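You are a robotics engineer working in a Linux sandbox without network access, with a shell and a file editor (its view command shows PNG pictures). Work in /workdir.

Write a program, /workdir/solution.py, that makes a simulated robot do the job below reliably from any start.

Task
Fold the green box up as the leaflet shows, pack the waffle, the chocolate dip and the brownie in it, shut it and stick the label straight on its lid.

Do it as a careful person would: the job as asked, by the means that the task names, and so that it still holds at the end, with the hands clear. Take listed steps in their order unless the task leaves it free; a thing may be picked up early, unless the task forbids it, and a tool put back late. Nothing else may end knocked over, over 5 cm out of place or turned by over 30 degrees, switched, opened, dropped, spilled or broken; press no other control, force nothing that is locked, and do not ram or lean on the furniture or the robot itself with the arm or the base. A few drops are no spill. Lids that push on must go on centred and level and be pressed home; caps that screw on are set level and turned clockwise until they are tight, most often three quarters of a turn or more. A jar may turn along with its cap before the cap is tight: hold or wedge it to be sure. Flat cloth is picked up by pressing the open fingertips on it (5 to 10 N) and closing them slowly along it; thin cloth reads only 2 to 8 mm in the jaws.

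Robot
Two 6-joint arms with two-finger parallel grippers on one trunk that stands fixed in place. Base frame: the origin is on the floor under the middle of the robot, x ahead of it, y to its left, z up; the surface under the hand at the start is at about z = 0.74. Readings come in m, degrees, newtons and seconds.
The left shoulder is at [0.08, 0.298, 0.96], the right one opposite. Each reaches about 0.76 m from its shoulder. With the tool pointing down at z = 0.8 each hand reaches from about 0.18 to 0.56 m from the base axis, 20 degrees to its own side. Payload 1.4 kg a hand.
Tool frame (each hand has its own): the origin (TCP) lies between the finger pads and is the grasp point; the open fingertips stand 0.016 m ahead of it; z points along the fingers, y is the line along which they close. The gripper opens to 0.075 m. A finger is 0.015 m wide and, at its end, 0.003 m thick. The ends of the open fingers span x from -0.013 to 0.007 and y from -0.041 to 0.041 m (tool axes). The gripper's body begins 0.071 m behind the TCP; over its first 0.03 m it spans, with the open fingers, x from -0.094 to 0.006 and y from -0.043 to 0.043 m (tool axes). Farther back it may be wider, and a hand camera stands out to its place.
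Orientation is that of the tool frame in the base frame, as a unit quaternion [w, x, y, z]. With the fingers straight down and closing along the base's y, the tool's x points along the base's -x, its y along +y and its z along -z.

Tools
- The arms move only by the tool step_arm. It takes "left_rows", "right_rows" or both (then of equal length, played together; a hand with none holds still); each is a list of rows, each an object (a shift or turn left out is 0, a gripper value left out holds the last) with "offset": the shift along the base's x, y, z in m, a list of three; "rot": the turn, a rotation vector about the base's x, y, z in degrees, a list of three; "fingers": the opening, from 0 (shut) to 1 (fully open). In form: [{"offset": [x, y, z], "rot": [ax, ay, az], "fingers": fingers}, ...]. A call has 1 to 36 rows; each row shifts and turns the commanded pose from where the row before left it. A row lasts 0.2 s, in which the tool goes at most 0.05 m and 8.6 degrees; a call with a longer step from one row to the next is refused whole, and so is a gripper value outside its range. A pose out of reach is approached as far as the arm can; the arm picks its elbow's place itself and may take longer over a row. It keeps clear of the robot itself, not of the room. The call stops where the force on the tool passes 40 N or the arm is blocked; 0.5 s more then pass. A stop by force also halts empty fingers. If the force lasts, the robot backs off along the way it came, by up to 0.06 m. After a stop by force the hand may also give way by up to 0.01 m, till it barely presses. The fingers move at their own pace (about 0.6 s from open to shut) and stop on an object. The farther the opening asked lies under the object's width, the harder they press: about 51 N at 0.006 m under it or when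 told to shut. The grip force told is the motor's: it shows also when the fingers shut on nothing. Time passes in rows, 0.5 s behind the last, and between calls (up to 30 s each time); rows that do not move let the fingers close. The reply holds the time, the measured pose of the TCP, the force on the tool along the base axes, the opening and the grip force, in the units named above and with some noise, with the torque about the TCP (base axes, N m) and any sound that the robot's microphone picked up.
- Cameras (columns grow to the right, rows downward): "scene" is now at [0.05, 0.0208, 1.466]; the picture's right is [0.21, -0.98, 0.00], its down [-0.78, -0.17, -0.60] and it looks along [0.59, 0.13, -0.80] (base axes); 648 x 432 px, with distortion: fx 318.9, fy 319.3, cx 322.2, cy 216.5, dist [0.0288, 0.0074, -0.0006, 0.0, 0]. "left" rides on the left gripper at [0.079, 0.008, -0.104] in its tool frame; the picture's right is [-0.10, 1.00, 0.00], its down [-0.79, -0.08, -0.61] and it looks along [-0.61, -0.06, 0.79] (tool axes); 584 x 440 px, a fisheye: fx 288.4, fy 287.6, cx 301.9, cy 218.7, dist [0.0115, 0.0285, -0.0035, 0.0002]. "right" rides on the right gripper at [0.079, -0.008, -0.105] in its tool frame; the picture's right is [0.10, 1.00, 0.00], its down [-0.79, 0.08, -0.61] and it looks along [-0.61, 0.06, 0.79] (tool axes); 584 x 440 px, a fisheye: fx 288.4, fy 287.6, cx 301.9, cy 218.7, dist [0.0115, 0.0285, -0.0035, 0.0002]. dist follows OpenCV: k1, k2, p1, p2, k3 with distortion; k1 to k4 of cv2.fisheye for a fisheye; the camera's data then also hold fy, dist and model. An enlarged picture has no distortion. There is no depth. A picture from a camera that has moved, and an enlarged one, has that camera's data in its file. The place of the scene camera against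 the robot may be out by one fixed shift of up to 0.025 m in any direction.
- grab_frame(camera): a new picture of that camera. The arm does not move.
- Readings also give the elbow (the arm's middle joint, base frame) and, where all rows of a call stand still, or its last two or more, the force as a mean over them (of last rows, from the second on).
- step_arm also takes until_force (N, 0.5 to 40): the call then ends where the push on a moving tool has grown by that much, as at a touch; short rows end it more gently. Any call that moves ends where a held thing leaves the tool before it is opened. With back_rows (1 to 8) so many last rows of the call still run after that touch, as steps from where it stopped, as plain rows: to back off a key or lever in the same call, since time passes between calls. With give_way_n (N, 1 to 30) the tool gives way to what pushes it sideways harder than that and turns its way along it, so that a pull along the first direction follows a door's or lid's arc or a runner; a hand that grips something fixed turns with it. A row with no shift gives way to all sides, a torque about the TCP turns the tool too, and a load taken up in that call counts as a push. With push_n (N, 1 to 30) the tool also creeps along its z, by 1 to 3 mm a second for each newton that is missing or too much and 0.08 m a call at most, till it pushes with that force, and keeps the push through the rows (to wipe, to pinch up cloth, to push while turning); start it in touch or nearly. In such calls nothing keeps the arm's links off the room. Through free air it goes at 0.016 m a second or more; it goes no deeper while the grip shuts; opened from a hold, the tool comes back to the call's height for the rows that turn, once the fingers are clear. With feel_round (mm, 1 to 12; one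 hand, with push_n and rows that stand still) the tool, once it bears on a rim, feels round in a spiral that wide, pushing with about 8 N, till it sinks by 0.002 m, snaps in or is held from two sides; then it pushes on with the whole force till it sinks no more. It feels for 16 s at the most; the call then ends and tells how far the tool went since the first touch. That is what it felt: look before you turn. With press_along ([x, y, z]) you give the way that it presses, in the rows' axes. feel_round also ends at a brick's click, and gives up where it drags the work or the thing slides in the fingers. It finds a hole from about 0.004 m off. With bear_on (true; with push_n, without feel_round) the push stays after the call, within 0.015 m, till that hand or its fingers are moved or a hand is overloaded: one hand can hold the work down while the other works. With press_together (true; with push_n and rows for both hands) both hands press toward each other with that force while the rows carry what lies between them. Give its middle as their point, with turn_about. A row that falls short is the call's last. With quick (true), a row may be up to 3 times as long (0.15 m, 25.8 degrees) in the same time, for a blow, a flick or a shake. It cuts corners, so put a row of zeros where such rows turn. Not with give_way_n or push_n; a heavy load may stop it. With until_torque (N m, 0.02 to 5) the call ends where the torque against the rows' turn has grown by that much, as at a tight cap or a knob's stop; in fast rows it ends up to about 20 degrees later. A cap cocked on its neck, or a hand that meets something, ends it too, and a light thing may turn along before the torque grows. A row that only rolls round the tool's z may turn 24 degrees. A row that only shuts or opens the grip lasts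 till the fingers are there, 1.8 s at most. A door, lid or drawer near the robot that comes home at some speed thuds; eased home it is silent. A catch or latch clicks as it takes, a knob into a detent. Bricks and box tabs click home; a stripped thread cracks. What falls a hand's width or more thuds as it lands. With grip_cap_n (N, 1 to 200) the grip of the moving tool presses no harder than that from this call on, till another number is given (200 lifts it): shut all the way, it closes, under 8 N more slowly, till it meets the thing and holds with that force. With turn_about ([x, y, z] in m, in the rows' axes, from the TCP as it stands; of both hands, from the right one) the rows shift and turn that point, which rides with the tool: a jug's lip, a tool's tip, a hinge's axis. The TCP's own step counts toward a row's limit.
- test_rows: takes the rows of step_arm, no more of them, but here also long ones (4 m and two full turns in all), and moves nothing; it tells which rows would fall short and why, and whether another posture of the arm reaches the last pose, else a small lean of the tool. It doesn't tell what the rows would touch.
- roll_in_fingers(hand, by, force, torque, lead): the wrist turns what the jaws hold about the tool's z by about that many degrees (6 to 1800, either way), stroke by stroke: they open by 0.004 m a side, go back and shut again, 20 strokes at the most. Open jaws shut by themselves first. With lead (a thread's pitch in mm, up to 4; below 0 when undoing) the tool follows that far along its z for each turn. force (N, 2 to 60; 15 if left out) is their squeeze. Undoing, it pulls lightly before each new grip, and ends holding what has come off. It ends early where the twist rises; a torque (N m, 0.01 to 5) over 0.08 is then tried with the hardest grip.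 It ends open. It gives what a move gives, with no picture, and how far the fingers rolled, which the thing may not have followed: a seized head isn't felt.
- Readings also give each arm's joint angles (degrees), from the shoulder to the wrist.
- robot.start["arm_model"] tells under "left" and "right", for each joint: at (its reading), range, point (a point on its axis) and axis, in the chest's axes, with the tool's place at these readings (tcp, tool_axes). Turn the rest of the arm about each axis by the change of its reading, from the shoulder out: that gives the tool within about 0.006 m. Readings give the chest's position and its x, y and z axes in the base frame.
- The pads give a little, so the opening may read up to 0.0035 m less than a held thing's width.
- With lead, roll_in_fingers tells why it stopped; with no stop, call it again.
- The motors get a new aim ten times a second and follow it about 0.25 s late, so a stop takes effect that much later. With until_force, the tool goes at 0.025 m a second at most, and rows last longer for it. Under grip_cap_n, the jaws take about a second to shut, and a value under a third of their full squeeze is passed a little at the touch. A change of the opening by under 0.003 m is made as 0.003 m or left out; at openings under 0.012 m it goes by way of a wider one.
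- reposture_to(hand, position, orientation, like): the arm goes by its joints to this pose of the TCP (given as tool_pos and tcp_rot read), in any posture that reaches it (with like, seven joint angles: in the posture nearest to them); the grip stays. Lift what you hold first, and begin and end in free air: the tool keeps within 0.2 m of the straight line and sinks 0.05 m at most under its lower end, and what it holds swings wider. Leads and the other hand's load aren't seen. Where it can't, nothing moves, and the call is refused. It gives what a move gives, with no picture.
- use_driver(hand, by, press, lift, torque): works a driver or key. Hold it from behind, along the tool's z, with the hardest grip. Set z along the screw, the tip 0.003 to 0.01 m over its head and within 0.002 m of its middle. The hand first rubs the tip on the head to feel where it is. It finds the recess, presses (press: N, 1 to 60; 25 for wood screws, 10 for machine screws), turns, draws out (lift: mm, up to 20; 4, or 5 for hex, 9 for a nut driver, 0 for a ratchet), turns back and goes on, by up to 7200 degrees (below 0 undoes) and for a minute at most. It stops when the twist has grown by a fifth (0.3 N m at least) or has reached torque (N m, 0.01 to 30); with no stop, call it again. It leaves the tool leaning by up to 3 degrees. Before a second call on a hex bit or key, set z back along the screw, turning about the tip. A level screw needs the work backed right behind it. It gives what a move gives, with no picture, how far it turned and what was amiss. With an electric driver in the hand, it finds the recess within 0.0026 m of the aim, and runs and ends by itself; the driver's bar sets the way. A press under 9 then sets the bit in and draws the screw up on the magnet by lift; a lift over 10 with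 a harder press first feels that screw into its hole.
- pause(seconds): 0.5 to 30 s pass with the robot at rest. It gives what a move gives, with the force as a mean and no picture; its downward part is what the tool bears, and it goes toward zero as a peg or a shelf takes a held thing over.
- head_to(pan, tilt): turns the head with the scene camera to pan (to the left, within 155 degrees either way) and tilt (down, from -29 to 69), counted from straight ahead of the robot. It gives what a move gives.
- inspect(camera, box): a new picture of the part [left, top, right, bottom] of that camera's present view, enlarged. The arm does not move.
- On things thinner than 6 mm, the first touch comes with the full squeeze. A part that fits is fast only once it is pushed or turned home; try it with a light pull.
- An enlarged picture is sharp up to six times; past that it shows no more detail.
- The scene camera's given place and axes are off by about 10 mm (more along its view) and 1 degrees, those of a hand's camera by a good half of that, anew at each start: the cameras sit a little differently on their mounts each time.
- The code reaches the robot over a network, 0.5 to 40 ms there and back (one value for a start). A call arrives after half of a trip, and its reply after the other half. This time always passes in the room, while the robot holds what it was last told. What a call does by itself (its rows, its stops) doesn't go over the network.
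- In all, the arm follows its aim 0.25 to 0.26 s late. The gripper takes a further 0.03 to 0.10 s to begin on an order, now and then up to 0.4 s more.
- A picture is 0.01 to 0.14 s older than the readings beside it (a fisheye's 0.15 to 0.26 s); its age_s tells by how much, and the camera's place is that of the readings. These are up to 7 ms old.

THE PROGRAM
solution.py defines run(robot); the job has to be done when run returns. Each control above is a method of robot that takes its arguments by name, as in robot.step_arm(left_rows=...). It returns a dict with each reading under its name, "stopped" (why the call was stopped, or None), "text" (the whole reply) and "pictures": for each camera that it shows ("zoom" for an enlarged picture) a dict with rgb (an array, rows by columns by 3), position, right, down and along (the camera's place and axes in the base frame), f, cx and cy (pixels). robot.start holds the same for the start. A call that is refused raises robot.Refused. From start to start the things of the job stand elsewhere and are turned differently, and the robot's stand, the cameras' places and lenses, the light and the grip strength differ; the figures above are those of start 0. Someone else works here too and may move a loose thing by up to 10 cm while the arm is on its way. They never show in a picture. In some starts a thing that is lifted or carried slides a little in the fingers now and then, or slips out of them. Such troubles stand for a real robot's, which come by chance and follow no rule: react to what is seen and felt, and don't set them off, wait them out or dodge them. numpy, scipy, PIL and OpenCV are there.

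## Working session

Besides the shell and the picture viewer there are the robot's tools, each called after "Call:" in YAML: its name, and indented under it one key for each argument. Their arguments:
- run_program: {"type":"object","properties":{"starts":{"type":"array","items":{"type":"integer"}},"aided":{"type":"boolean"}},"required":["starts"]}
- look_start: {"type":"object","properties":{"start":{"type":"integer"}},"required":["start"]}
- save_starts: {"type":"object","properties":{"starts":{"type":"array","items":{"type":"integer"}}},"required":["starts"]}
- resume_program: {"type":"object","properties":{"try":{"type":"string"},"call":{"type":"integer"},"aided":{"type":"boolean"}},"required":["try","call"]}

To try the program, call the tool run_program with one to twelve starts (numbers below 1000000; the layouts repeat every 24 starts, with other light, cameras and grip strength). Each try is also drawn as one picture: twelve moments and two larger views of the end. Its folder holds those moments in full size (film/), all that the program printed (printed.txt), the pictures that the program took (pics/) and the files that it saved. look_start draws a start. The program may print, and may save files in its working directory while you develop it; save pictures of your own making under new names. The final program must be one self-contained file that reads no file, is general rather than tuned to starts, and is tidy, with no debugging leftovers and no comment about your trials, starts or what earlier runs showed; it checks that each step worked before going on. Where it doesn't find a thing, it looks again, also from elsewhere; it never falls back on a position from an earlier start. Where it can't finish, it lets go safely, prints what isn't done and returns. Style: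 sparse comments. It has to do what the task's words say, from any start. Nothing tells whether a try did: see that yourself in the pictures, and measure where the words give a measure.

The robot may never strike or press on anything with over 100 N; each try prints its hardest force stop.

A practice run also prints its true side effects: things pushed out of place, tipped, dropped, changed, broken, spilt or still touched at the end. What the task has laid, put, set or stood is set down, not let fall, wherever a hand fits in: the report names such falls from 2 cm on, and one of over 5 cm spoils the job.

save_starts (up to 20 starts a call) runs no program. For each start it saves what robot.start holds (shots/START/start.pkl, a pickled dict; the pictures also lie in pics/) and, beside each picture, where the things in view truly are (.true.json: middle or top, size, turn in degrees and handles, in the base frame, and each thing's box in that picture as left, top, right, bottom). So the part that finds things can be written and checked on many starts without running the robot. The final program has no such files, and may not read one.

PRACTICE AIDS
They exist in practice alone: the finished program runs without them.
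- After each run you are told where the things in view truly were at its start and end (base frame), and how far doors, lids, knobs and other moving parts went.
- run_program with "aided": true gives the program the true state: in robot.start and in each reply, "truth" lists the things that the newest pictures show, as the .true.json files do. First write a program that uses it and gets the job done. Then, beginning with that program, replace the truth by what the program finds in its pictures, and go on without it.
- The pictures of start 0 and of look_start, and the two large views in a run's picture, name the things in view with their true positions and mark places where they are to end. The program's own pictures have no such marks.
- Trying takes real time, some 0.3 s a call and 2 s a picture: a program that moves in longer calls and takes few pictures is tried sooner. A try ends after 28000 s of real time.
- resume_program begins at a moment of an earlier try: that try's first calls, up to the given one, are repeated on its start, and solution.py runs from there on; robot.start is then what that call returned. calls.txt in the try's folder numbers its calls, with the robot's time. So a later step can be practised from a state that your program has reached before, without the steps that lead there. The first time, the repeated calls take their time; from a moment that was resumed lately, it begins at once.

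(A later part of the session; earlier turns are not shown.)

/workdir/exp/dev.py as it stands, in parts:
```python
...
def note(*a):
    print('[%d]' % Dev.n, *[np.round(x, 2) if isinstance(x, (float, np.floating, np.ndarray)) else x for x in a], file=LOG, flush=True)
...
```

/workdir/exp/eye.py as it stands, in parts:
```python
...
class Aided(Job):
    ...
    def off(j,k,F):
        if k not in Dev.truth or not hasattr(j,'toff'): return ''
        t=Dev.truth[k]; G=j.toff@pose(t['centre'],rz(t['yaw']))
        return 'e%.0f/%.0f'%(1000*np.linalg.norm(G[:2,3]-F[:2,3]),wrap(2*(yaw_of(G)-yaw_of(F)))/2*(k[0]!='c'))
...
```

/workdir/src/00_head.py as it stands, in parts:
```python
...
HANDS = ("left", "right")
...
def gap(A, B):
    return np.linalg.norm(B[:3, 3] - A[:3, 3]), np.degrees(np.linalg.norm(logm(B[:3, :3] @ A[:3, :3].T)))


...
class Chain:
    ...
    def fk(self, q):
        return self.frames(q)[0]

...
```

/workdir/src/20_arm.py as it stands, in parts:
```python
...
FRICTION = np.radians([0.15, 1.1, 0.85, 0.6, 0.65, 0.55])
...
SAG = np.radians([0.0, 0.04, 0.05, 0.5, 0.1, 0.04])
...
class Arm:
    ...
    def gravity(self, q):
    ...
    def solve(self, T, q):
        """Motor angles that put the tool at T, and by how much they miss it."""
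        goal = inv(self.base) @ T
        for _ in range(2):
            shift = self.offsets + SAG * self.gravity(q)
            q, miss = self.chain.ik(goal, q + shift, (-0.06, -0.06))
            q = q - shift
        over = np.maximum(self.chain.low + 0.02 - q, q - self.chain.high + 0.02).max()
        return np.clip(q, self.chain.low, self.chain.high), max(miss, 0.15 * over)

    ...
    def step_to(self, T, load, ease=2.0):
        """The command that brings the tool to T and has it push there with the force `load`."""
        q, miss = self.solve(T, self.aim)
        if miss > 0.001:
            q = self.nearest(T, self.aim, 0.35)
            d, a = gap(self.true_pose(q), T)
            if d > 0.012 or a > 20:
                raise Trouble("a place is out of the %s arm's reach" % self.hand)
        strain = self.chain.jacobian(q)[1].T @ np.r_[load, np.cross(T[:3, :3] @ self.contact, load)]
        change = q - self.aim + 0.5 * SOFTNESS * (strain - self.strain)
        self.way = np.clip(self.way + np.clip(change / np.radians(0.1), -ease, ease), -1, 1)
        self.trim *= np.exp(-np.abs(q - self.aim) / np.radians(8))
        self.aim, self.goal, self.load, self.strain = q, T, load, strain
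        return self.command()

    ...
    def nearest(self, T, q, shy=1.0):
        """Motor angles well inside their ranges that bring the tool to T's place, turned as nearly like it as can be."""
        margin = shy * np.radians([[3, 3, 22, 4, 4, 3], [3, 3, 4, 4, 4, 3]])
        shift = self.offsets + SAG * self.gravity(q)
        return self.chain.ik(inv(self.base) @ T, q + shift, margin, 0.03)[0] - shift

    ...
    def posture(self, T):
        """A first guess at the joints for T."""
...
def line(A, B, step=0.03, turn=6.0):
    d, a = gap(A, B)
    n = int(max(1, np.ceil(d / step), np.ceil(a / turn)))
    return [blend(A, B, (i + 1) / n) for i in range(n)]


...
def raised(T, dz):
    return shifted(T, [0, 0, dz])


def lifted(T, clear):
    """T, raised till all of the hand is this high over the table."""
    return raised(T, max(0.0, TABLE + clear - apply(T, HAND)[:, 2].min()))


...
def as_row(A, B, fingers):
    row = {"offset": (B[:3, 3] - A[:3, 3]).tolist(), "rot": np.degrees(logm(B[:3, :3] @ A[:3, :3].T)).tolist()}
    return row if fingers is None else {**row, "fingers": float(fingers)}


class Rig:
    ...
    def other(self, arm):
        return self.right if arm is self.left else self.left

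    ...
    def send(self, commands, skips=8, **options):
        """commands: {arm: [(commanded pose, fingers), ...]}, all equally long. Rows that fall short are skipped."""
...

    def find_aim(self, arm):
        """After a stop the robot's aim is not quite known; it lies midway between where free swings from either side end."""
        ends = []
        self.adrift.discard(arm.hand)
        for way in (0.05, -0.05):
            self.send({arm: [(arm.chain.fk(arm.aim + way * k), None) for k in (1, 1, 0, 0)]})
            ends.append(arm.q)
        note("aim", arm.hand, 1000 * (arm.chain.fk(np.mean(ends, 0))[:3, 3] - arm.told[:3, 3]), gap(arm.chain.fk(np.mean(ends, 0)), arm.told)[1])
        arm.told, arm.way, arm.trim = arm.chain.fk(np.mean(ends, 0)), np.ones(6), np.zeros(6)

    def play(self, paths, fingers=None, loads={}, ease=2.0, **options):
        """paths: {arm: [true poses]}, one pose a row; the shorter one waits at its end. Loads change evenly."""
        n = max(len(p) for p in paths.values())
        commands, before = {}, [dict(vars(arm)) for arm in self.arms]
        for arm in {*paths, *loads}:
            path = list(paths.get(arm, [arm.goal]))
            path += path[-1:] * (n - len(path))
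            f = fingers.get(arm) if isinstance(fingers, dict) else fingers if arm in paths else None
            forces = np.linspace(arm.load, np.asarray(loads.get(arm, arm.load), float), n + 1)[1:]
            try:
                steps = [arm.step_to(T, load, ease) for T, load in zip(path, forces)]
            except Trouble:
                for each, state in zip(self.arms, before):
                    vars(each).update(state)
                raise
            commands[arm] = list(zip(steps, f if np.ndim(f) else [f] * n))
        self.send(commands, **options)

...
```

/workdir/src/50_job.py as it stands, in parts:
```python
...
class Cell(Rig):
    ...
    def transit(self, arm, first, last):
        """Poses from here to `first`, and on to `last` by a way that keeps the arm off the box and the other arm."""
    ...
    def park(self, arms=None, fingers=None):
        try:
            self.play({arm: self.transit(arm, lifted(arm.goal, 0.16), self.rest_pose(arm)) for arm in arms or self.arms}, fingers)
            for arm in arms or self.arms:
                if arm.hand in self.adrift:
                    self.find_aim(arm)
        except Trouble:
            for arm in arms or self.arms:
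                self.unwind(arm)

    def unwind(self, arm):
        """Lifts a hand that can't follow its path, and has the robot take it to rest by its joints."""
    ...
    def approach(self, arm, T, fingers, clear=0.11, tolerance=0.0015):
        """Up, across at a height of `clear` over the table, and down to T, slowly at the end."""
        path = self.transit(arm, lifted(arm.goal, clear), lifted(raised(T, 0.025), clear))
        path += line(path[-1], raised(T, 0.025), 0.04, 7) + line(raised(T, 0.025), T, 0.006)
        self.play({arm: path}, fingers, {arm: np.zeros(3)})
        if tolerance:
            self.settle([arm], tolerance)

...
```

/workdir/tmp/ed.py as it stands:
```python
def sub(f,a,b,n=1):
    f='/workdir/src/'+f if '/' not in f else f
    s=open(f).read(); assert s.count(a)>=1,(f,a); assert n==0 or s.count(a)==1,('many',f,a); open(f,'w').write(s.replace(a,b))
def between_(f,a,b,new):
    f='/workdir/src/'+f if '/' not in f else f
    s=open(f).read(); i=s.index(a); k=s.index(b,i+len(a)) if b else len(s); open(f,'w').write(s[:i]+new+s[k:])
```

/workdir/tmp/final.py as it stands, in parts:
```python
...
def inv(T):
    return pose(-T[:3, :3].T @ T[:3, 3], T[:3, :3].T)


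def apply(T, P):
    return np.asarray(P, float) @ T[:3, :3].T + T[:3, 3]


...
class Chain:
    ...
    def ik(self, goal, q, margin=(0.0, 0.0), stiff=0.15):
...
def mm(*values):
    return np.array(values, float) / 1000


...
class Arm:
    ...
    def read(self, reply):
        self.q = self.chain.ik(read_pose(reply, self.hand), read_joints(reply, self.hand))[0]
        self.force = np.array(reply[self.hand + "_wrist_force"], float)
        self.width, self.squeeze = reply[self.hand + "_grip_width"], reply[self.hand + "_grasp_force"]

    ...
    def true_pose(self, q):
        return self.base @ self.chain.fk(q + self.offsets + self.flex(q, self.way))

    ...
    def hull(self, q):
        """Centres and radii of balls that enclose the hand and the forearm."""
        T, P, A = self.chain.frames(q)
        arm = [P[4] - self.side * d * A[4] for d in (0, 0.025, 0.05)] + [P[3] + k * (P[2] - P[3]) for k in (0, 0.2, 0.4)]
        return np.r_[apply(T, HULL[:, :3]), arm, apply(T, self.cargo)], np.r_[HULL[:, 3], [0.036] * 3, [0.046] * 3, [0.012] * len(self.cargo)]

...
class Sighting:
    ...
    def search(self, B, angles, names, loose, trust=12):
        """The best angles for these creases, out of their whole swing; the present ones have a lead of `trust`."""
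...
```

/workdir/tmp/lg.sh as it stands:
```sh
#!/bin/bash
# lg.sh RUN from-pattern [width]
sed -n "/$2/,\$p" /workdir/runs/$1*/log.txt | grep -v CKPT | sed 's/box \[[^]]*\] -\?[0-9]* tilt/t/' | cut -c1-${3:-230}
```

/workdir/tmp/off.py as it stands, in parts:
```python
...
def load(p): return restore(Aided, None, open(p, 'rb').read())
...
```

```bash
cd /workdir && cat > tmp/t3.py <<'E'
exec(open('/workdir/tmp/off.py').read())
import re
def boxd(p):  # distance of a point (tool frame) from the gripper body block
    lo,hi=mm(-94,-43,-101),mm(6,43,-71)
    return np.linalg.norm(np.maximum(np.maximum(lo-p,p-hi),0))
for d in sorted(glob.glob('runs/08[567]_start*')):
    try: j=load(d+'/ck_wall20.pkl'); M=pickle.load(open(d+'/moves.pkl','rb'))
    except Exception: continue
    log=open(d+'/log.txt').read()
    c0=int(re.search(r'CKPT wall20 call (\d+)',log)[1])
    stops=[int(x) for x in re.findall(r'\[(\d+)\] STOPPED row \d+ \(right hand\): the force',log)]
    q={}; out=[]
    for m in M:
        a=j.left if m[0]=='left' else j.right; q[a]=a.chain.ik(m[2],m[3])[0]
        if c0<m[8]<c0+22 and m[0]=='left' and len(q)==2:
            TL,TR=(x.true_pose(q[x]) for x in j.arms)
            F=re.search(r'F=(\d+)',m[12].split(' oF')[0])
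            if F and 95<int(F[1])<150:
                cam=apply(inv(TL)@TR,j.right.mount[:3,3])
                (A,ra),(Bb,rb)=[x.hull(q[x]) for x in j.arms]
                D=np.linalg.norm(A[:,None]-Bb,axis=-1)-ra[:len(A),None]-rb[:len(Bb)]; i,k=np.unravel_index(D.argmin(),D.shape)
                out.append('%s%s:%.0f/%.0f(%d,%d)'%('*' if m[8] in stops else '',F[1],1000*boxd(cam),1000*D.min(),i,k))
                if len(out)==3: break
    print(d[5:],*out)
E
OMP_NUM_THREADS=1 python3 tmp/t3.py; cat exp/m1.py | head -30
```

```text
085_start64 103:81/58(1,8) 129:69/46(0,8) 142:65/38(0,8)
085_start65 102:77/62(14,15) 131:64/43(14,15) 142:61/33(14,14)
085_start67 102:82/52(1,8) 131:68/40(0,8) 143:63/32(20,21)
085_start68 105:83/48(14,15) 116:72/35(14,15)
085_start69 102:71/46(20,22) 132:55/30(14,15) 142:52/20(20,21)
085_start70 101:76/54(1,8) 123:65/40(0,8) 116:68/44(20,22)
085_start71 105:80/53(14,15) 131:64/36(14,15) 142:60/29(14,14)
085_start72 105:87/57(14,15) 131:71/39(14,15) 142:66/31(14,15)
085_start73 102:82/56(14,15) 130:66/39(14,15) 142:63/32(14,14)
085_start74 102:81/56(1,8) 131:67/42(0,8) 142:64/32(14,15)
085_start75 104:84/53(1,8) 130:67/38(0,8) 143:61/31(20,21)
086_start76 102:79/54(1,8) 130:67/46(1,8) 142:63/29(20,21)
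086_start77 102:83/61(1,8) 131:67/45(14,14) 142:62/34(14,14)
086_start78 105:82/54(0,8) 130:66/37(0,8) 143:62/29(14,14)
086_start79 109:73/43(14,15) 117:65/33(14,15)
086_start80 102:81/54(1,8) 129:67/38(0,8) 141:64/27(20,21)
086_start81 100:74/49(20,22) 126:60/35(20,22) 140:55/19(20,21)
086_start82 103:74/52(1,8) 131:62/43(14,14) 142:58/33(14,14)
086_start83 102:80/50(20,23) 130:65/32(14,15) 142:60/23(20,21)
086_start84 102:75/48(1,8) 128:66/38(14,15) 142:62/26(20,21)
086_start85 106:65/58(1,8) 131:54/42(0,8) 143:52/32(20,21)
086_start86 102:78/50(20,22) 128:64/41(20,21) 142:61/27(20,21)
086_start87 105:84/61(14,15) 122:74/50(14,15) 122:73/50(14,15)
087_start104 102:78/47(20,22) 130:62/33(0,8) 142:58/20(20,21)
087_start107 102:84/54(20,22) 133:66/34(14,15) 143:60/24(20,21)
087_start88 106:80/54(1,8) 132:66/40(0,8) 143:62/31(20,21)
087_start89 102:81/60(14,15) 129:65/40(14,15) 142:61/31(14,15)
087_start90 101:71/42(14,16) 111:58/26(14,16)
087_start91 101:83/53(1,8) 130:70/40(0,8) 142:66/32(20,21)
087_start92 107:87/44(14,15) 132:71/27(14,15) 143:67/22(14,15)
087_start93 102:77/38(20,23) 124:63/28(20,22)
087_start94 103:92/55(1,8) 131:77/37(0,8) 143:72/27(20,21)
087_start95 102:83/53(14,15) 123:70/37(14,15) 120:72/41(14,15)
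087_start96 104:83/60(1,8) 131:70/42(14,15) 143:66/32(14,14)
def rows_to(A, poses):
    rows=[]
    for T in poses:
        rows.append({'offset':(T[:3,3]-A[:3,3]).tolist(),'rot':np.degrees(logm(T[:3,:3]@A[:3,:3].T)).tolist()}); A=T
    return rows
def experiment(j):
    L,R=j.arms; rng=np.random.default_rng(0); data=[]; t0=time.time()
    def rand_R(side):
        a=rng.uniform(0,2*np.pi); t=rng.uniform(0,75)
        return expm(np.radians(t)*np.array([np.cos(a),np.sin(a),0]))@rz(rng.uniform(-120,120))@DOWN
    def feasible(arm,poses):
        q=arm.aim; n=0; qs=[]
        for T in poses:
            q,m=arm.chain.ik(T,q,0.03)
            if m>0.001: break
            qs.append(q)
        return qs
    while len(data)<350:
        arm=L; Rm=rand_R(-1)
        A=pose([0.42,rng.uniform(-0.1,0.45),rng.uniform(0.74,0.9)],Rm)
        pre=line(arm.told,A,0.08,15); scan=[shifted(A,[-0.01*i,0,0]) for i in range(1,31)]
        qs=feasible(arm,pre+scan)
        if len(qs)<len(pre)+5: continue
        poses=[A]+scan[:len(qs)-len(pre)]
        r=j.robot.test_rows(left_rows=rows_to(arm.told,poses))
        data.append(('body',poses,qs[len(pre)-1:],r['text']))
    note('t',time.time()-t0)
    while len(data)<800:
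        z=lambda: rng.uniform(0.745,0.87)
        sl=lambda s: expm(np.radians([rng.uniform(-20,55)*s,rng.uniform(-50,15),0]))@rz(rng.uniform(-115,115))@DOWN
```

```bash
cd /workdir && for d in runs/08[567]_start*; do n=$(basename $d); c=$(grep -m1 "CKPT wall20" $d/log.txt | awk '{print $NF}'); [ -z "$c" ] && continue; st=$(sed -n '/CKPT wall20/,/flat/p' $d/log.txt | grep -c "STOPPED row . (right hand): the force"); l=$(sed -n '1,/CKPT wall20/p' $d/log.txt | grep " look " | tail -1 | grep -o " \(F\|feL\|feR\)=[0-9/-]*" | tr -d '\n'); echo "$n stop=$st $l"; done | sort -k2
```

```text
087_start90 stop=0  F=11 feL=10
085_start75 stop=0  F=11 feL=11
087_start95 stop=0  F=11 feL=13
085_start74 stop=0  F=13 feL=10
086_start82 stop=0  F=13 feL=11
085_start71 stop=0  F=15 feL=11
085_start73 stop=0  F=15 feL=13
085_start68 stop=0  F=16 feL=10
085_start72 stop=0  F=16 feL=10
086_start79 stop=0  F=16 feL=10
086_start83 stop=0  F=16 feL=10
087_start92 stop=0  F=16 feL=10
086_start76 stop=0  F=16 feL=11
086_start87 stop=0  F=16 feL=11
087_start104 stop=0  F=16 feL=11
087_start107 stop=0  F=16 feL=11
086_start77 stop=0  F=16 feL=9
086_start80 stop=0  F=16 feL=9
085_start67 stop=0  F=17 feL=10
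085_start69 stop=0  F=17 feL=10
086_start81 stop=0  F=17 feL=10
087_start89 stop=0  F=17 feL=10
087_start94 stop=0  F=17 feL=11
085_start64 stop=0  F=17 feL=12
086_start78 stop=0  F=17 feL=12
086_start84 stop=0  F=17 feL=9
087_start96 stop=0  F=17 feL=9
085_start65 stop=0  F=18 feL=10
086_start86 stop=0  F=18 feL=10
087_start88 stop=0  F=18 feL=10
087_start93 stop=0  F=18 feL=10
085_start70 stop=0  F=18 feL=11
086_start85 stop=0  F=18 feL=7
087_start91 stop=0  F=18 feL=9
```

```bash
cd /workdir && for d in runs/08[67]_start*; do n=$(basename $d); l=$(grep -B1 -m1 "lid 15" $d/log.txt | head -1 | grep -o "tuck=[0-9-]*\|g[0-9.]* w[0-9]*" | tr '\n' ' '); k=$(sed -n '/handed/,/lid 15/p' $d/log.txt | grep clasped | grep -v CKPT | tail -1 | grep -o "tuck=[0-9-]*\|g[0-9.]* w[0-9]*" | tr '\n' ' '); [ -n "$k" ] && echo "$n $k"; done; tmp/lg.sh 086_start86 "== shut_lid" 170 | sed 's/ \(F\|B\|feL\|beL\|oL\|tL\|iL\|feR\|beR\|oR\|tR\|iR\)=[0-9-]*//g' | head -24; cat src/35_see.py | sed -n 60,183p
```

```text
086_start76 tuck=132 g1.7 w32 
086_start77 tuck=125 g1.2 w34 
086_start83 tuck=120 g2.0 w35 
086_start84 tuck=126 g2.3 w34 
086_start86 tuck=132 g2.2 w32 
086_start87 tuck=122 g2.3 w35 
087_start104 tuck=127 g1.3 w34 
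087_start107 tuck=29 g7.1 w35 
087_start88 tuck=116 g2.4 w35 
087_start89 tuck=116 g2.7 w34 
087_start90 tuck=121 g1.8 w35 
087_start93 tuck=26 g53.1 w33 
087_start94 tuck=120 g2.0 w35 
087_start95 tuck=120 g0.7 w34 
087_start96 tuck=132 g1.6 w32 
[560] == shut_lid cpu 57
[567] pinched t 2 | wL=93 wR=88 l tip [-64.   73.8 240.6] err [-14.   10.   16.3] F [-10.   2.  11.] g43.7 w0
[569] swung t 0 | lid=1 tuck=1 wL=93 wR=88 l tip [-49.2  16.2 160.4] err [  0.8 -10.1 -32.8] F [-1.  0.  1.] g43.8 w0
[581] handed t 0 | lid=1 tuck=1 wL=93 wR=88 r tip [ 20.4  45.9 185.8] err [ 0.4  0.8 -3.3] F [-1. -1.  6.] g0.1 w62
[588] clasped [-0.8 -1.2 -8.9] t 0 | tuck=1 wL=93 wR=88 r tip [ 18.3  48.3 185.3] err [-1.7  2.9  7.2] F [ 1.  0. 15.] g0.3 w62
[595] clasped [ -2.9  -0.3 -15.7] t 0 | lid=1 tuck=5 wL=93 wR=88 r tip [ 18.7  49.1 181.9] err [-1.3  6.9 13.9] F [ 2. -1. 22.] g0.5 w
[603] clasped [-2.8 -0.4 -9.3] t 0 | lid=-2 wL=93 wR=88 r tip [ 20.3  56.2 186.7] err [0.3 3.1 7.7] F [ 2.  3. 17.] g0.1 w62
[610] clasped [ -4.5  -0.3 -15.3] t 0 | wL=93 wR=88 r tip [ 19.8  54.8 184.6] err [-0.2  5.6 15.5] F [ 4. -2. 22.] g0.0 w55
[618] clasped [ -1.8  -0.4 -10.8] t 0 | lid=-1 tuck=-2 wL=93 wR=88 r tip [ 19.2  64.7 188.8] err [-0.8  3.8  9.5] F [ 1. -1. 17.] g0.1
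[625] clasped [ -3.6  -0.6 -15.6] t 0 | lid=1 tuck=-4 wL=93 wR=88 r tip [ 19.8  62.5 186.6] err [-0.2  6.2 16.8] F [ 4. -2. 22.] g0.0 
[633] clasped [ -4.   -0.  -15.5] t 0 | lid=2 tuck=-2 wL=93 wR=88 r tip [ 20.1  66.3 185.7] err [ 0.1  4.9 18.5] F [ 4. -3. 23.] g0.1 
[633] trying the jaws have not got over the tuck flap
[642] look lid tuck [448, 20] -93 ERR[2, 1, 0] tuck=4 wL=94 wR=100  954/101 
[651] look  [448, 21] -93  tuck=4 wL=94 wR=127/88!  679/43 
[657] pinched t 0 | lid=-3 tuck=7 wL=93 wR=88 l tip [-49.1  55.6 222.9] err [ 0.9 -2.5 -1.5] F [-2. -2.  1.] g34.9 w2
[659] swung t 0 | lid=4 tuck=80 wL=93 wR=88 l tip [-49.5  21.6 186.7] err [ 0.5 -1.8 -5.6] F [-2. -1.  4.] g35.5 w2
[669] handed t 0 | lid=6 tuck=85 wL=93 wR=88 r tip [ 19.2  38.9 189.7] err [-0.8 -6.2  0.6] F [-2. -1.  4.] g0.3 w62
[673] clasped [-0.1  2.  -3.7] t 0 | lid=3 tuck=108 wL=93 wR=88 r tip [ 20.6  46.  177.3] err [ 0.6  0.6 -0.8] F [ 0. -3.  1.] g1.0 w6
[675] clasped [-0.3  1.8 -3.1] t 0 | lid=1 tuck=118 wL=93 wR=88 r tip [ 23.8  43.7 165.6] err [ 3.8  1.5 -2.4] F [ 2. -1.  0.] g0.2 w5
[677] clasped [-0.5  1.5 -2.7] t 0 | lid=2 tuck=125 wL=93 wR=88 r tip [ 22.8  41.8 161.5] err [ 2.8  1.1 -3.5] F [-1.  3.  2.] g0.9 w4
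[678] clasped [-0.5  1.5 -2.7] t 0 | lid=4 tuck=132 wL=93 wR=88 r tip [ 22.4  44.1 161.7] err [ 2.4  0.4 -1.4] F [ 3. -5. -0.] g2.2 w3
[680] lid 15 t 0 | lid=18 tuck=136 wL=93 wR=88 r tip [ 22.6  18.1 148. ] err [ 2.6 -3.9 -8.3] F [-2.  3.  5.] g3.2 w32
[681] lid 30 t 0 | lid=39 tuck=132 wL=93 wR=88 r tip [ 25.3  -9.4 128.6] err [  5.3  -9.9 -14.4] F [-2.  2.  2.] g3.7 w33
[682] lid 45 t 0 | lid=53 tuck=132 wL=93 wR=88 r tip [ 28.7 -26.9 109.3] err [  8.7 -10.2 -15.3] F [1. 1. 4.] g2.7 w32
    def outline(self, B, angles, only=slice(None)):
        """The panels' poses, the camera's place in each, and points round the faces that are turned to it."""
        poses = np.array(list(panel_poses(B, angles).values()))
        eye = np.einsum("kji,kj->ki", poses[:, :3, :3], self.view.T[:3, 3] - poses[:, :3, 3])
        owner = EDGE_OWNER[only]
        local = EDGE_POINT[only] - np.outer(eye[owner, 2] < 0, [0, 0, CARD])
        return poses, eye, np.einsum("nij,nj->ni", poses[owner, :3, :3], local) + poses[owner, :3, 3]

    def silhouette(self, poses):
        mask = np.zeros(self.evidence.shape, np.uint8)
        corners = self.view.project(np.concatenate([apply(T, panel[3]) for T, panel in zip(poses, PANELS.values())]))
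        for polygon in np.split(np.clip(corners * 4 - 2, -9999, 9999).astype(np.int32), np.cumsum([len(p[3]) for p in PANELS.values()])[:-1]):
            cv2.fillPoly(mask, [polygon], 1, shift=3)
        return mask

    def edges(self, B, angles):
        """The box's edges that should show: their numbers, pixels with outward directions, and lengths; also the panels' poses."""
        poses, eye, P = self.outline(B, angles)
        i = np.nonzero(EDGE_CUT | (np.sum(poses[EDGE_OWNER, :3, 2] * poses[EDGE_BESIDE, :3, 2], 1) < 0.85))[0]
        local = (P[i] - poses[:, None, :3, 3]) @ poses[:, :3, :3] + [0, 0, CARD / 2]
        k, j = np.nonzero((local[..., 2] * eye[:, None, 2] < 0) & (np.abs(local[..., 2]) > CARD))
        A, C = local[k, j], eye[k]
        x, y = np.clip((A + (C - A) * (A[:, 2:] / (A[:, 2:] - C[:, 2:])))[:, :2] * 1000 + 320.5, 0, 639).astype(int).T
        i = np.delete(i, j[OWNERS[y, x] == k])
        sight = eye[EDGE_OWNER[i]] - EDGE_POINT[i]
        striped = EDGE_CUT[i] & (np.sum(sight * EDGE_OUT[i], 1) > 0)
        out = EDGE_OUT[i] - np.outer(np.sign(sight[:, 2]) * striped, [0, 0, 1])
        p, along, out = self.view.project(P[i] + 0.001 * np.einsum("nij,cnj->cni", poses[EDGE_OWNER[i], :3, :3], [0 * out, EDGE_ALONG[i], out]))
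        n = (along - p)[:, ::-1] * [-1, 1]
        length = np.linalg.norm(n, axis=1) + 1e-9
        n *= (np.sign(np.sum(n * (out - p), 1)) / length)[:, None]
        x, y = np.clip(p + 0.5, 0, self.view.size - 1).astype(int).T
        ok = self.view.within(p) & (self.free[y, x] > 0)
        return i[ok], np.c_[p - n * np.where(striped, *INSET)[:, None], n][ok], length[ok], poses

    def score(self, B, angles, blur):
        """How much of the picture's edges and green this shape explains, less what it would show and isn't there."""
        i, model, length, poses = self.edges(B, angles)
        if len(i) < 10:
            return -1e4
        missing = 1 - np.exp(-0.5 * (self.tree.query(model * self.SPACE, distance_upper_bound=4 * blur)[0] / (blur + 0.7)) ** 2)
        d, k = cKDTree(model * self.SPACE).query(self.some * self.SPACE, distance_upper_bound=3.5 + 2 * blur)
        seen, k = self.some[np.isfinite(d)], k[np.isfinite(d)]
        explained = np.exp(-0.5 * (np.sum((seen - model[k])[:, :2] * model[k, 2:], 1) / blur) ** 2)
        return (3 * explained.sum() - 5 * (missing * length) @ np.where(EDGE_CUT[i], 0.6, 0.15)
                + 0.5 * cv2.sumElems(self.evidence * self.silhouette(poses))[0])

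    def locate(self, B, angles, reach=40, turns=range(-18, 19, 3)):
        """The box's rough place, by its green alone."""
        best, padded = (-np.inf, B), np.pad(self.evidence, reach)
        for turn in turns:
            turned = slid(B, [0, 0, np.radians(turn)])
            match = cv2.matchTemplate(padded, self.silhouette(panel_poses(turned, angles).values()).astype(np.float32), cv2.TM_CCORR)
            _, most, _, spot = cv2.minMaxLoc(match)
            middle = self.view.project(B[:3, 3])
            a, b = self.view.on_plane([middle, middle + 2 * (np.array(spot) - reach)], TABLE)
            best = max(best, (most - abs(turn), shifted(turned, b - a)), key=lambda b: b[0])
        return best[1]

    def refine(self, B, angles, loose, reaches):
        """Draws the model's edges onto the picture's; `loose` tells for each crease by how much it may be off."""
        names, given = list(loose), np.array([angles[name] for name in loose])
        x, spread = np.zeros(3 + len(names)), np.r_[20, 20, 10, list(loose.values())]

        def shape(x):
            return slid(B, x[:3] * [0.001, 0.001, np.pi / 180]), {**angles, **dict(zip(names, given + x[3:]))}

        for reach in reaches:
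            i, model, length, _ = self.edges(*shape(x))
            d, k = self.tree.query(model * self.SPACE, distance_upper_bound=reach + 1.5)
            ok = np.isfinite(d)
            i, model, length = i[ok], model[ok], length[ok]
            error = np.sum((self.points[k[ok]] - model)[:, :2] * model[:, 2:], 1)
            now, *moved = (self.view.project(self.outline(*shape(x + dx), i)[2]) for dx in np.r_[[0 * x], 0.02 * np.eye(len(x))])
            J = np.clip(np.sum((moved - now) * model[:, 2:], -1).T / 0.02, -12, 12)
            weight = 0.3 * length * np.where(EDGE_CUT[i], 1, 0.5) / (1 + (2.5 * error / reach) ** 2)
            x += np.linalg.solve(J.T * weight @ J + np.diag(spread ** -2.0), J.T * weight @ error - x / spread ** 2)
        return shape(x)

    def search(self, B, angles, names, loose, trust=12):
        """The best angles for these creases, out of their whole swing; the present ones have a lead of `trust`."""
        steps = {1: [2 if names[0] == "back" else 4], 2: [6, 10], 3: [8, 14, 22]}[len(names)]
        tries = np.array([[angles[name] for name in names], *product(*(np.arange(*SWING[name[:4]], step) for name, step in zip(names, steps)))])
        scores = np.array([self.score(B, {**angles, **dict(zip(names, row))}, 1.5 + len(names)) for row in tries])
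        found = []
        for k in range(4):
            row = tries[scores.argmax() if k else 0]
            scores[(np.abs(tries - row) <= np.multiply(steps, 1.6 if k else 0.5)).all(1)] = -np.inf
            shape = self.refine(B, {**angles, **dict(zip(names, row))}, {name: 25 if name in names else loose[name] for name in loose}, (6, 4, 2.5))
            found.append((self.score(*shape, 1.2) + trust * (k == 0), shape))
        return max(found, key=lambda f: f[0])[1]

    def doubt(self, B, angles):
        """For each panel, the length of its cut edges that show in the picture and of those that fail to."""
        i, model, length, _ = self.edges(B, angles)
        there = self.tree.query(model * self.SPACE)[0] < 3
        return {name: [5 * length[EDGE_CUT[i] & (EDGE_OWNER[i] == k) & (there == t)].sum() for t in (True, False)] for k, name in enumerate(PANELS)}

    def follow(self, B, angles, groups, locked):
        """The shape nearest to this one. The creases in `groups` have been worked on; other bent ones may have given a little."""
        bent = " ".join(groups) + " lid" * int(angles["back"] > 45)
        loose = {name: 3.0 for name in CREASES if name not in locked and (abs(angles[name]) > 6 or name in bent)}
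        B, angles = self.refine(B, angles, {}, (8, 5, 3))
        for names in groups:
            B, angles = self.search(B, angles, names.split(), loose)
        B, angles = self.refine(B, angles, loose, (4, 2.5))
        for name in CREASES:
            there, missing = self.doubt(B, angles)[name]
            if name not in locked and not name.startswith(("top", "inner")) and missing > 15 + 0.4 * there:
                loose[name] = 3.0
                B, angles = self.search(B, angles, [name], loose, 40)
        return self.refine(B, angles, {name: 2.0 if name.startswith(("top", "inner")) else 6.0 for name in loose}, (2.5, 2))

    def fit(self, B, angles, groups, locked):
        """The box's place and angles, and the length of its edges that then show and that fail to."""
        best = self.follow(B, angles, groups, locked)
        changes = [{}] + [{names.split()[0]: w, "rocked": False} for names in groups[:1] for w in (25.0, 55.0, 88.0)]
        if not locked & {"outerL", "outerR"} and (angles["back"] > 6 or "back" in groups):
            changes.insert(1, {"back": 28.0 if "back" in groups else angles["back"], "rocked": not angles.get("rocked")})
        for guess in ({**angles, **change} for change in changes):
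            there, missing = np.sum(list(self.doubt(*best).values()), 0)
            if missing > 0.15 * there:
                best = max(best, self.follow(self.locate(B, guess), guess, groups, locked), key=lambda shape: self.score(*shape, 1.2))
        return *best, *np.sum(list(self.doubt(*best).values()), 0)
```

```bash
cd /workdir && cp -r src src_bak_087 && cat tmp/ed.py && head -12 src/00_head.py && python3 - <<'E'
exec(open('/workdir/tmp/ed.py').read())
# --- arms
sub('src/20_arm.py','''        self.trim *= np.exp(-np.abs(q - self.aim) / np.radians(8))''','''        self.trim = self.trim * np.exp(-np.abs(q - self.aim) / np.radians(8))''')
sub('src/20_arm.py','''        margin = shy * np.radians([[3, 3, 22, 4, 4, 3], [3, 3, 4, 4, 4, 3]])
        shift = self.offsets + SAG * self.gravity(q)
''','''        shift = self.offsets + SAG * self.gravity(q)
        margin = shy * np.radians([[3, 3, 26, 5, 4, 3], [3, 3, 4, 7, 4, 3]]) + [shift, -shift]
''')
between_('src/20_arm.py','    def find_aim(self, arm):','    def play(self, paths','''    def find_aim(self, arm):
        """After a stop the robot's aim is not quite known; it lies midway between where small swings to either side end."""
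        if arm.hand in self.adrift:
            ends, swing = [], 1.5 * FRICTION + 0.005
            self.adrift.discard(arm.hand)
            for ways in ((-1, -1, 1, 1), (-1, -1)):
                self.send({arm: [(arm.chain.fk(arm.aim + way * swing), None) for way in ways]})
                ends.append(arm.q)
            note("aim", arm.hand, 1000 * (arm.chain.fk(np.mean(ends, 0) - swing)[:3, 3] - arm.told[:3, 3]), gap(arm.chain.fk(np.mean(ends, 0) - swing), arm.told)[1])
            arm.told, arm.way, arm.trim = arm.chain.fk(np.mean(ends, 0) - swing), -np.ones(6), np.zeros(6)

    def keep_apart(self, moves):
        """Whether the robot would let the arms make these moves (arm, pose, load), one after the other."""
        twins, rows = {arm: copy(arm) for arm in self.arms}, {hand + "_rows": [] for hand in HANDS}
        for mover, T, load in moves:
            for arm, twin in twins.items():
                before = twin.told
                if arm is mover:
                    twin.aim = twin.nearest(T, twin.posture(T))
                    with suppress(Trouble):
                        twin.told = twin.step_to(T, np.asarray(load, float))
                rows[arm.hand + "_rows"].append(as_row(before, twin.told, None))
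        return "other arm" not in self.robot.test_rows(**rows)["text"]

''')
E
```

```text
def sub(f,a,b,n=1):
    f='/workdir/src/'+f if '/' not in f else f
    s=open(f).read(); assert s.count(a)>=1,(f,a); assert n==0 or s.count(a)==1,('many',f,a); open(f,'w').write(s.replace(a,b))
def between_(f,a,b,new):
    f='/workdir/src/'+f if '/' not in f else f
    s=open(f).read(); i=s.index(a); k=s.index(b,i+len(a)) if b else len(s); open(f,'w').write(s[:i]+new+s[k:])
import re
from contextlib import suppress
from itertools import islice, product

import numpy as np
import cv2
from scipy.ndimage import map_coordinates
from scipy.optimize import least_squares, minimize
from scipy.spatial import cKDTree
from scipy.spatial.transform import Rotation

HANDS = ("left", "right")
```

```bash
cd /workdir && python3 - <<'E'
exec(open('/workdir/tmp/ed.py').read())
sub('00_head.py','from itertools import','from copy import copy\nfrom itertools import')
sub('20_arm.py','''            arm.told, arm.way, arm.trim = arm.chain.fk(np.mean(ends, 0) - swing), -np.ones(6), np.zeros(6)
''','''            arm.told, arm.aim = arm.chain.fk(np.mean(ends, 0) - swing), arm.q.copy()
            arm.way, arm.trim = -np.ones(6), np.zeros(6)
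''')
# --- cell
sub('50_job.py','''            for arm in arms or self.arms:
                if arm.hand in self.adrift:
                    self.find_aim(arm)
        except Trouble:''','''        except Trouble:''')
sub('50_job.py','''        path = self.transit(arm, lifted(arm.goal, clear), lifted(raised(T, 0.025), clear))
        path += line(path[-1], raised(T, 0.025), 0.04, 7) + line(raised(T, 0.025), T, 0.006)
        self.play({arm: path}, fingers, {arm: np.zeros(3)})
''','''        self.find_aim(arm)
        path = self.transit(arm, lifted(arm.goal, clear), lifted(raised(T, 0.025), clear))
        self.play({arm: path}, fingers, {arm: np.zeros(3)})
        self.find_aim(arm)
        self.play({arm: line(path[-1], raised(T, 0.025), 0.04, 7) + line(raised(T, 0.025), T, 0.006)})
''')
E
grep -n "self.transit(\|self.approach(" src/*.py | wc -l; grep -n "self.transit(" src/*.py
```

```text
27
src/50_job.py:68:            self.play({arm: self.transit(arm, lifted(arm.goal, 0.16), self.rest_pose(arm)) for arm in arms or self.arms}, fingers)
src/50_job.py:87:        path = self.transit(arm, lifted(arm.goal, clear), lifted(raised(T, 0.025), clear))
src/55_slide.py:37:        self.play({arm: self.transit(arm, lifted(arm.goal, 0.1), raised(T, 0.1)) + [raised(T, 0.06), raised(T, 0.025)]
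src/56_food.py:89:        self.play({arm: self.transit(arm, lifted(arm.goal, clear), lifted(path[0], clear))})
```

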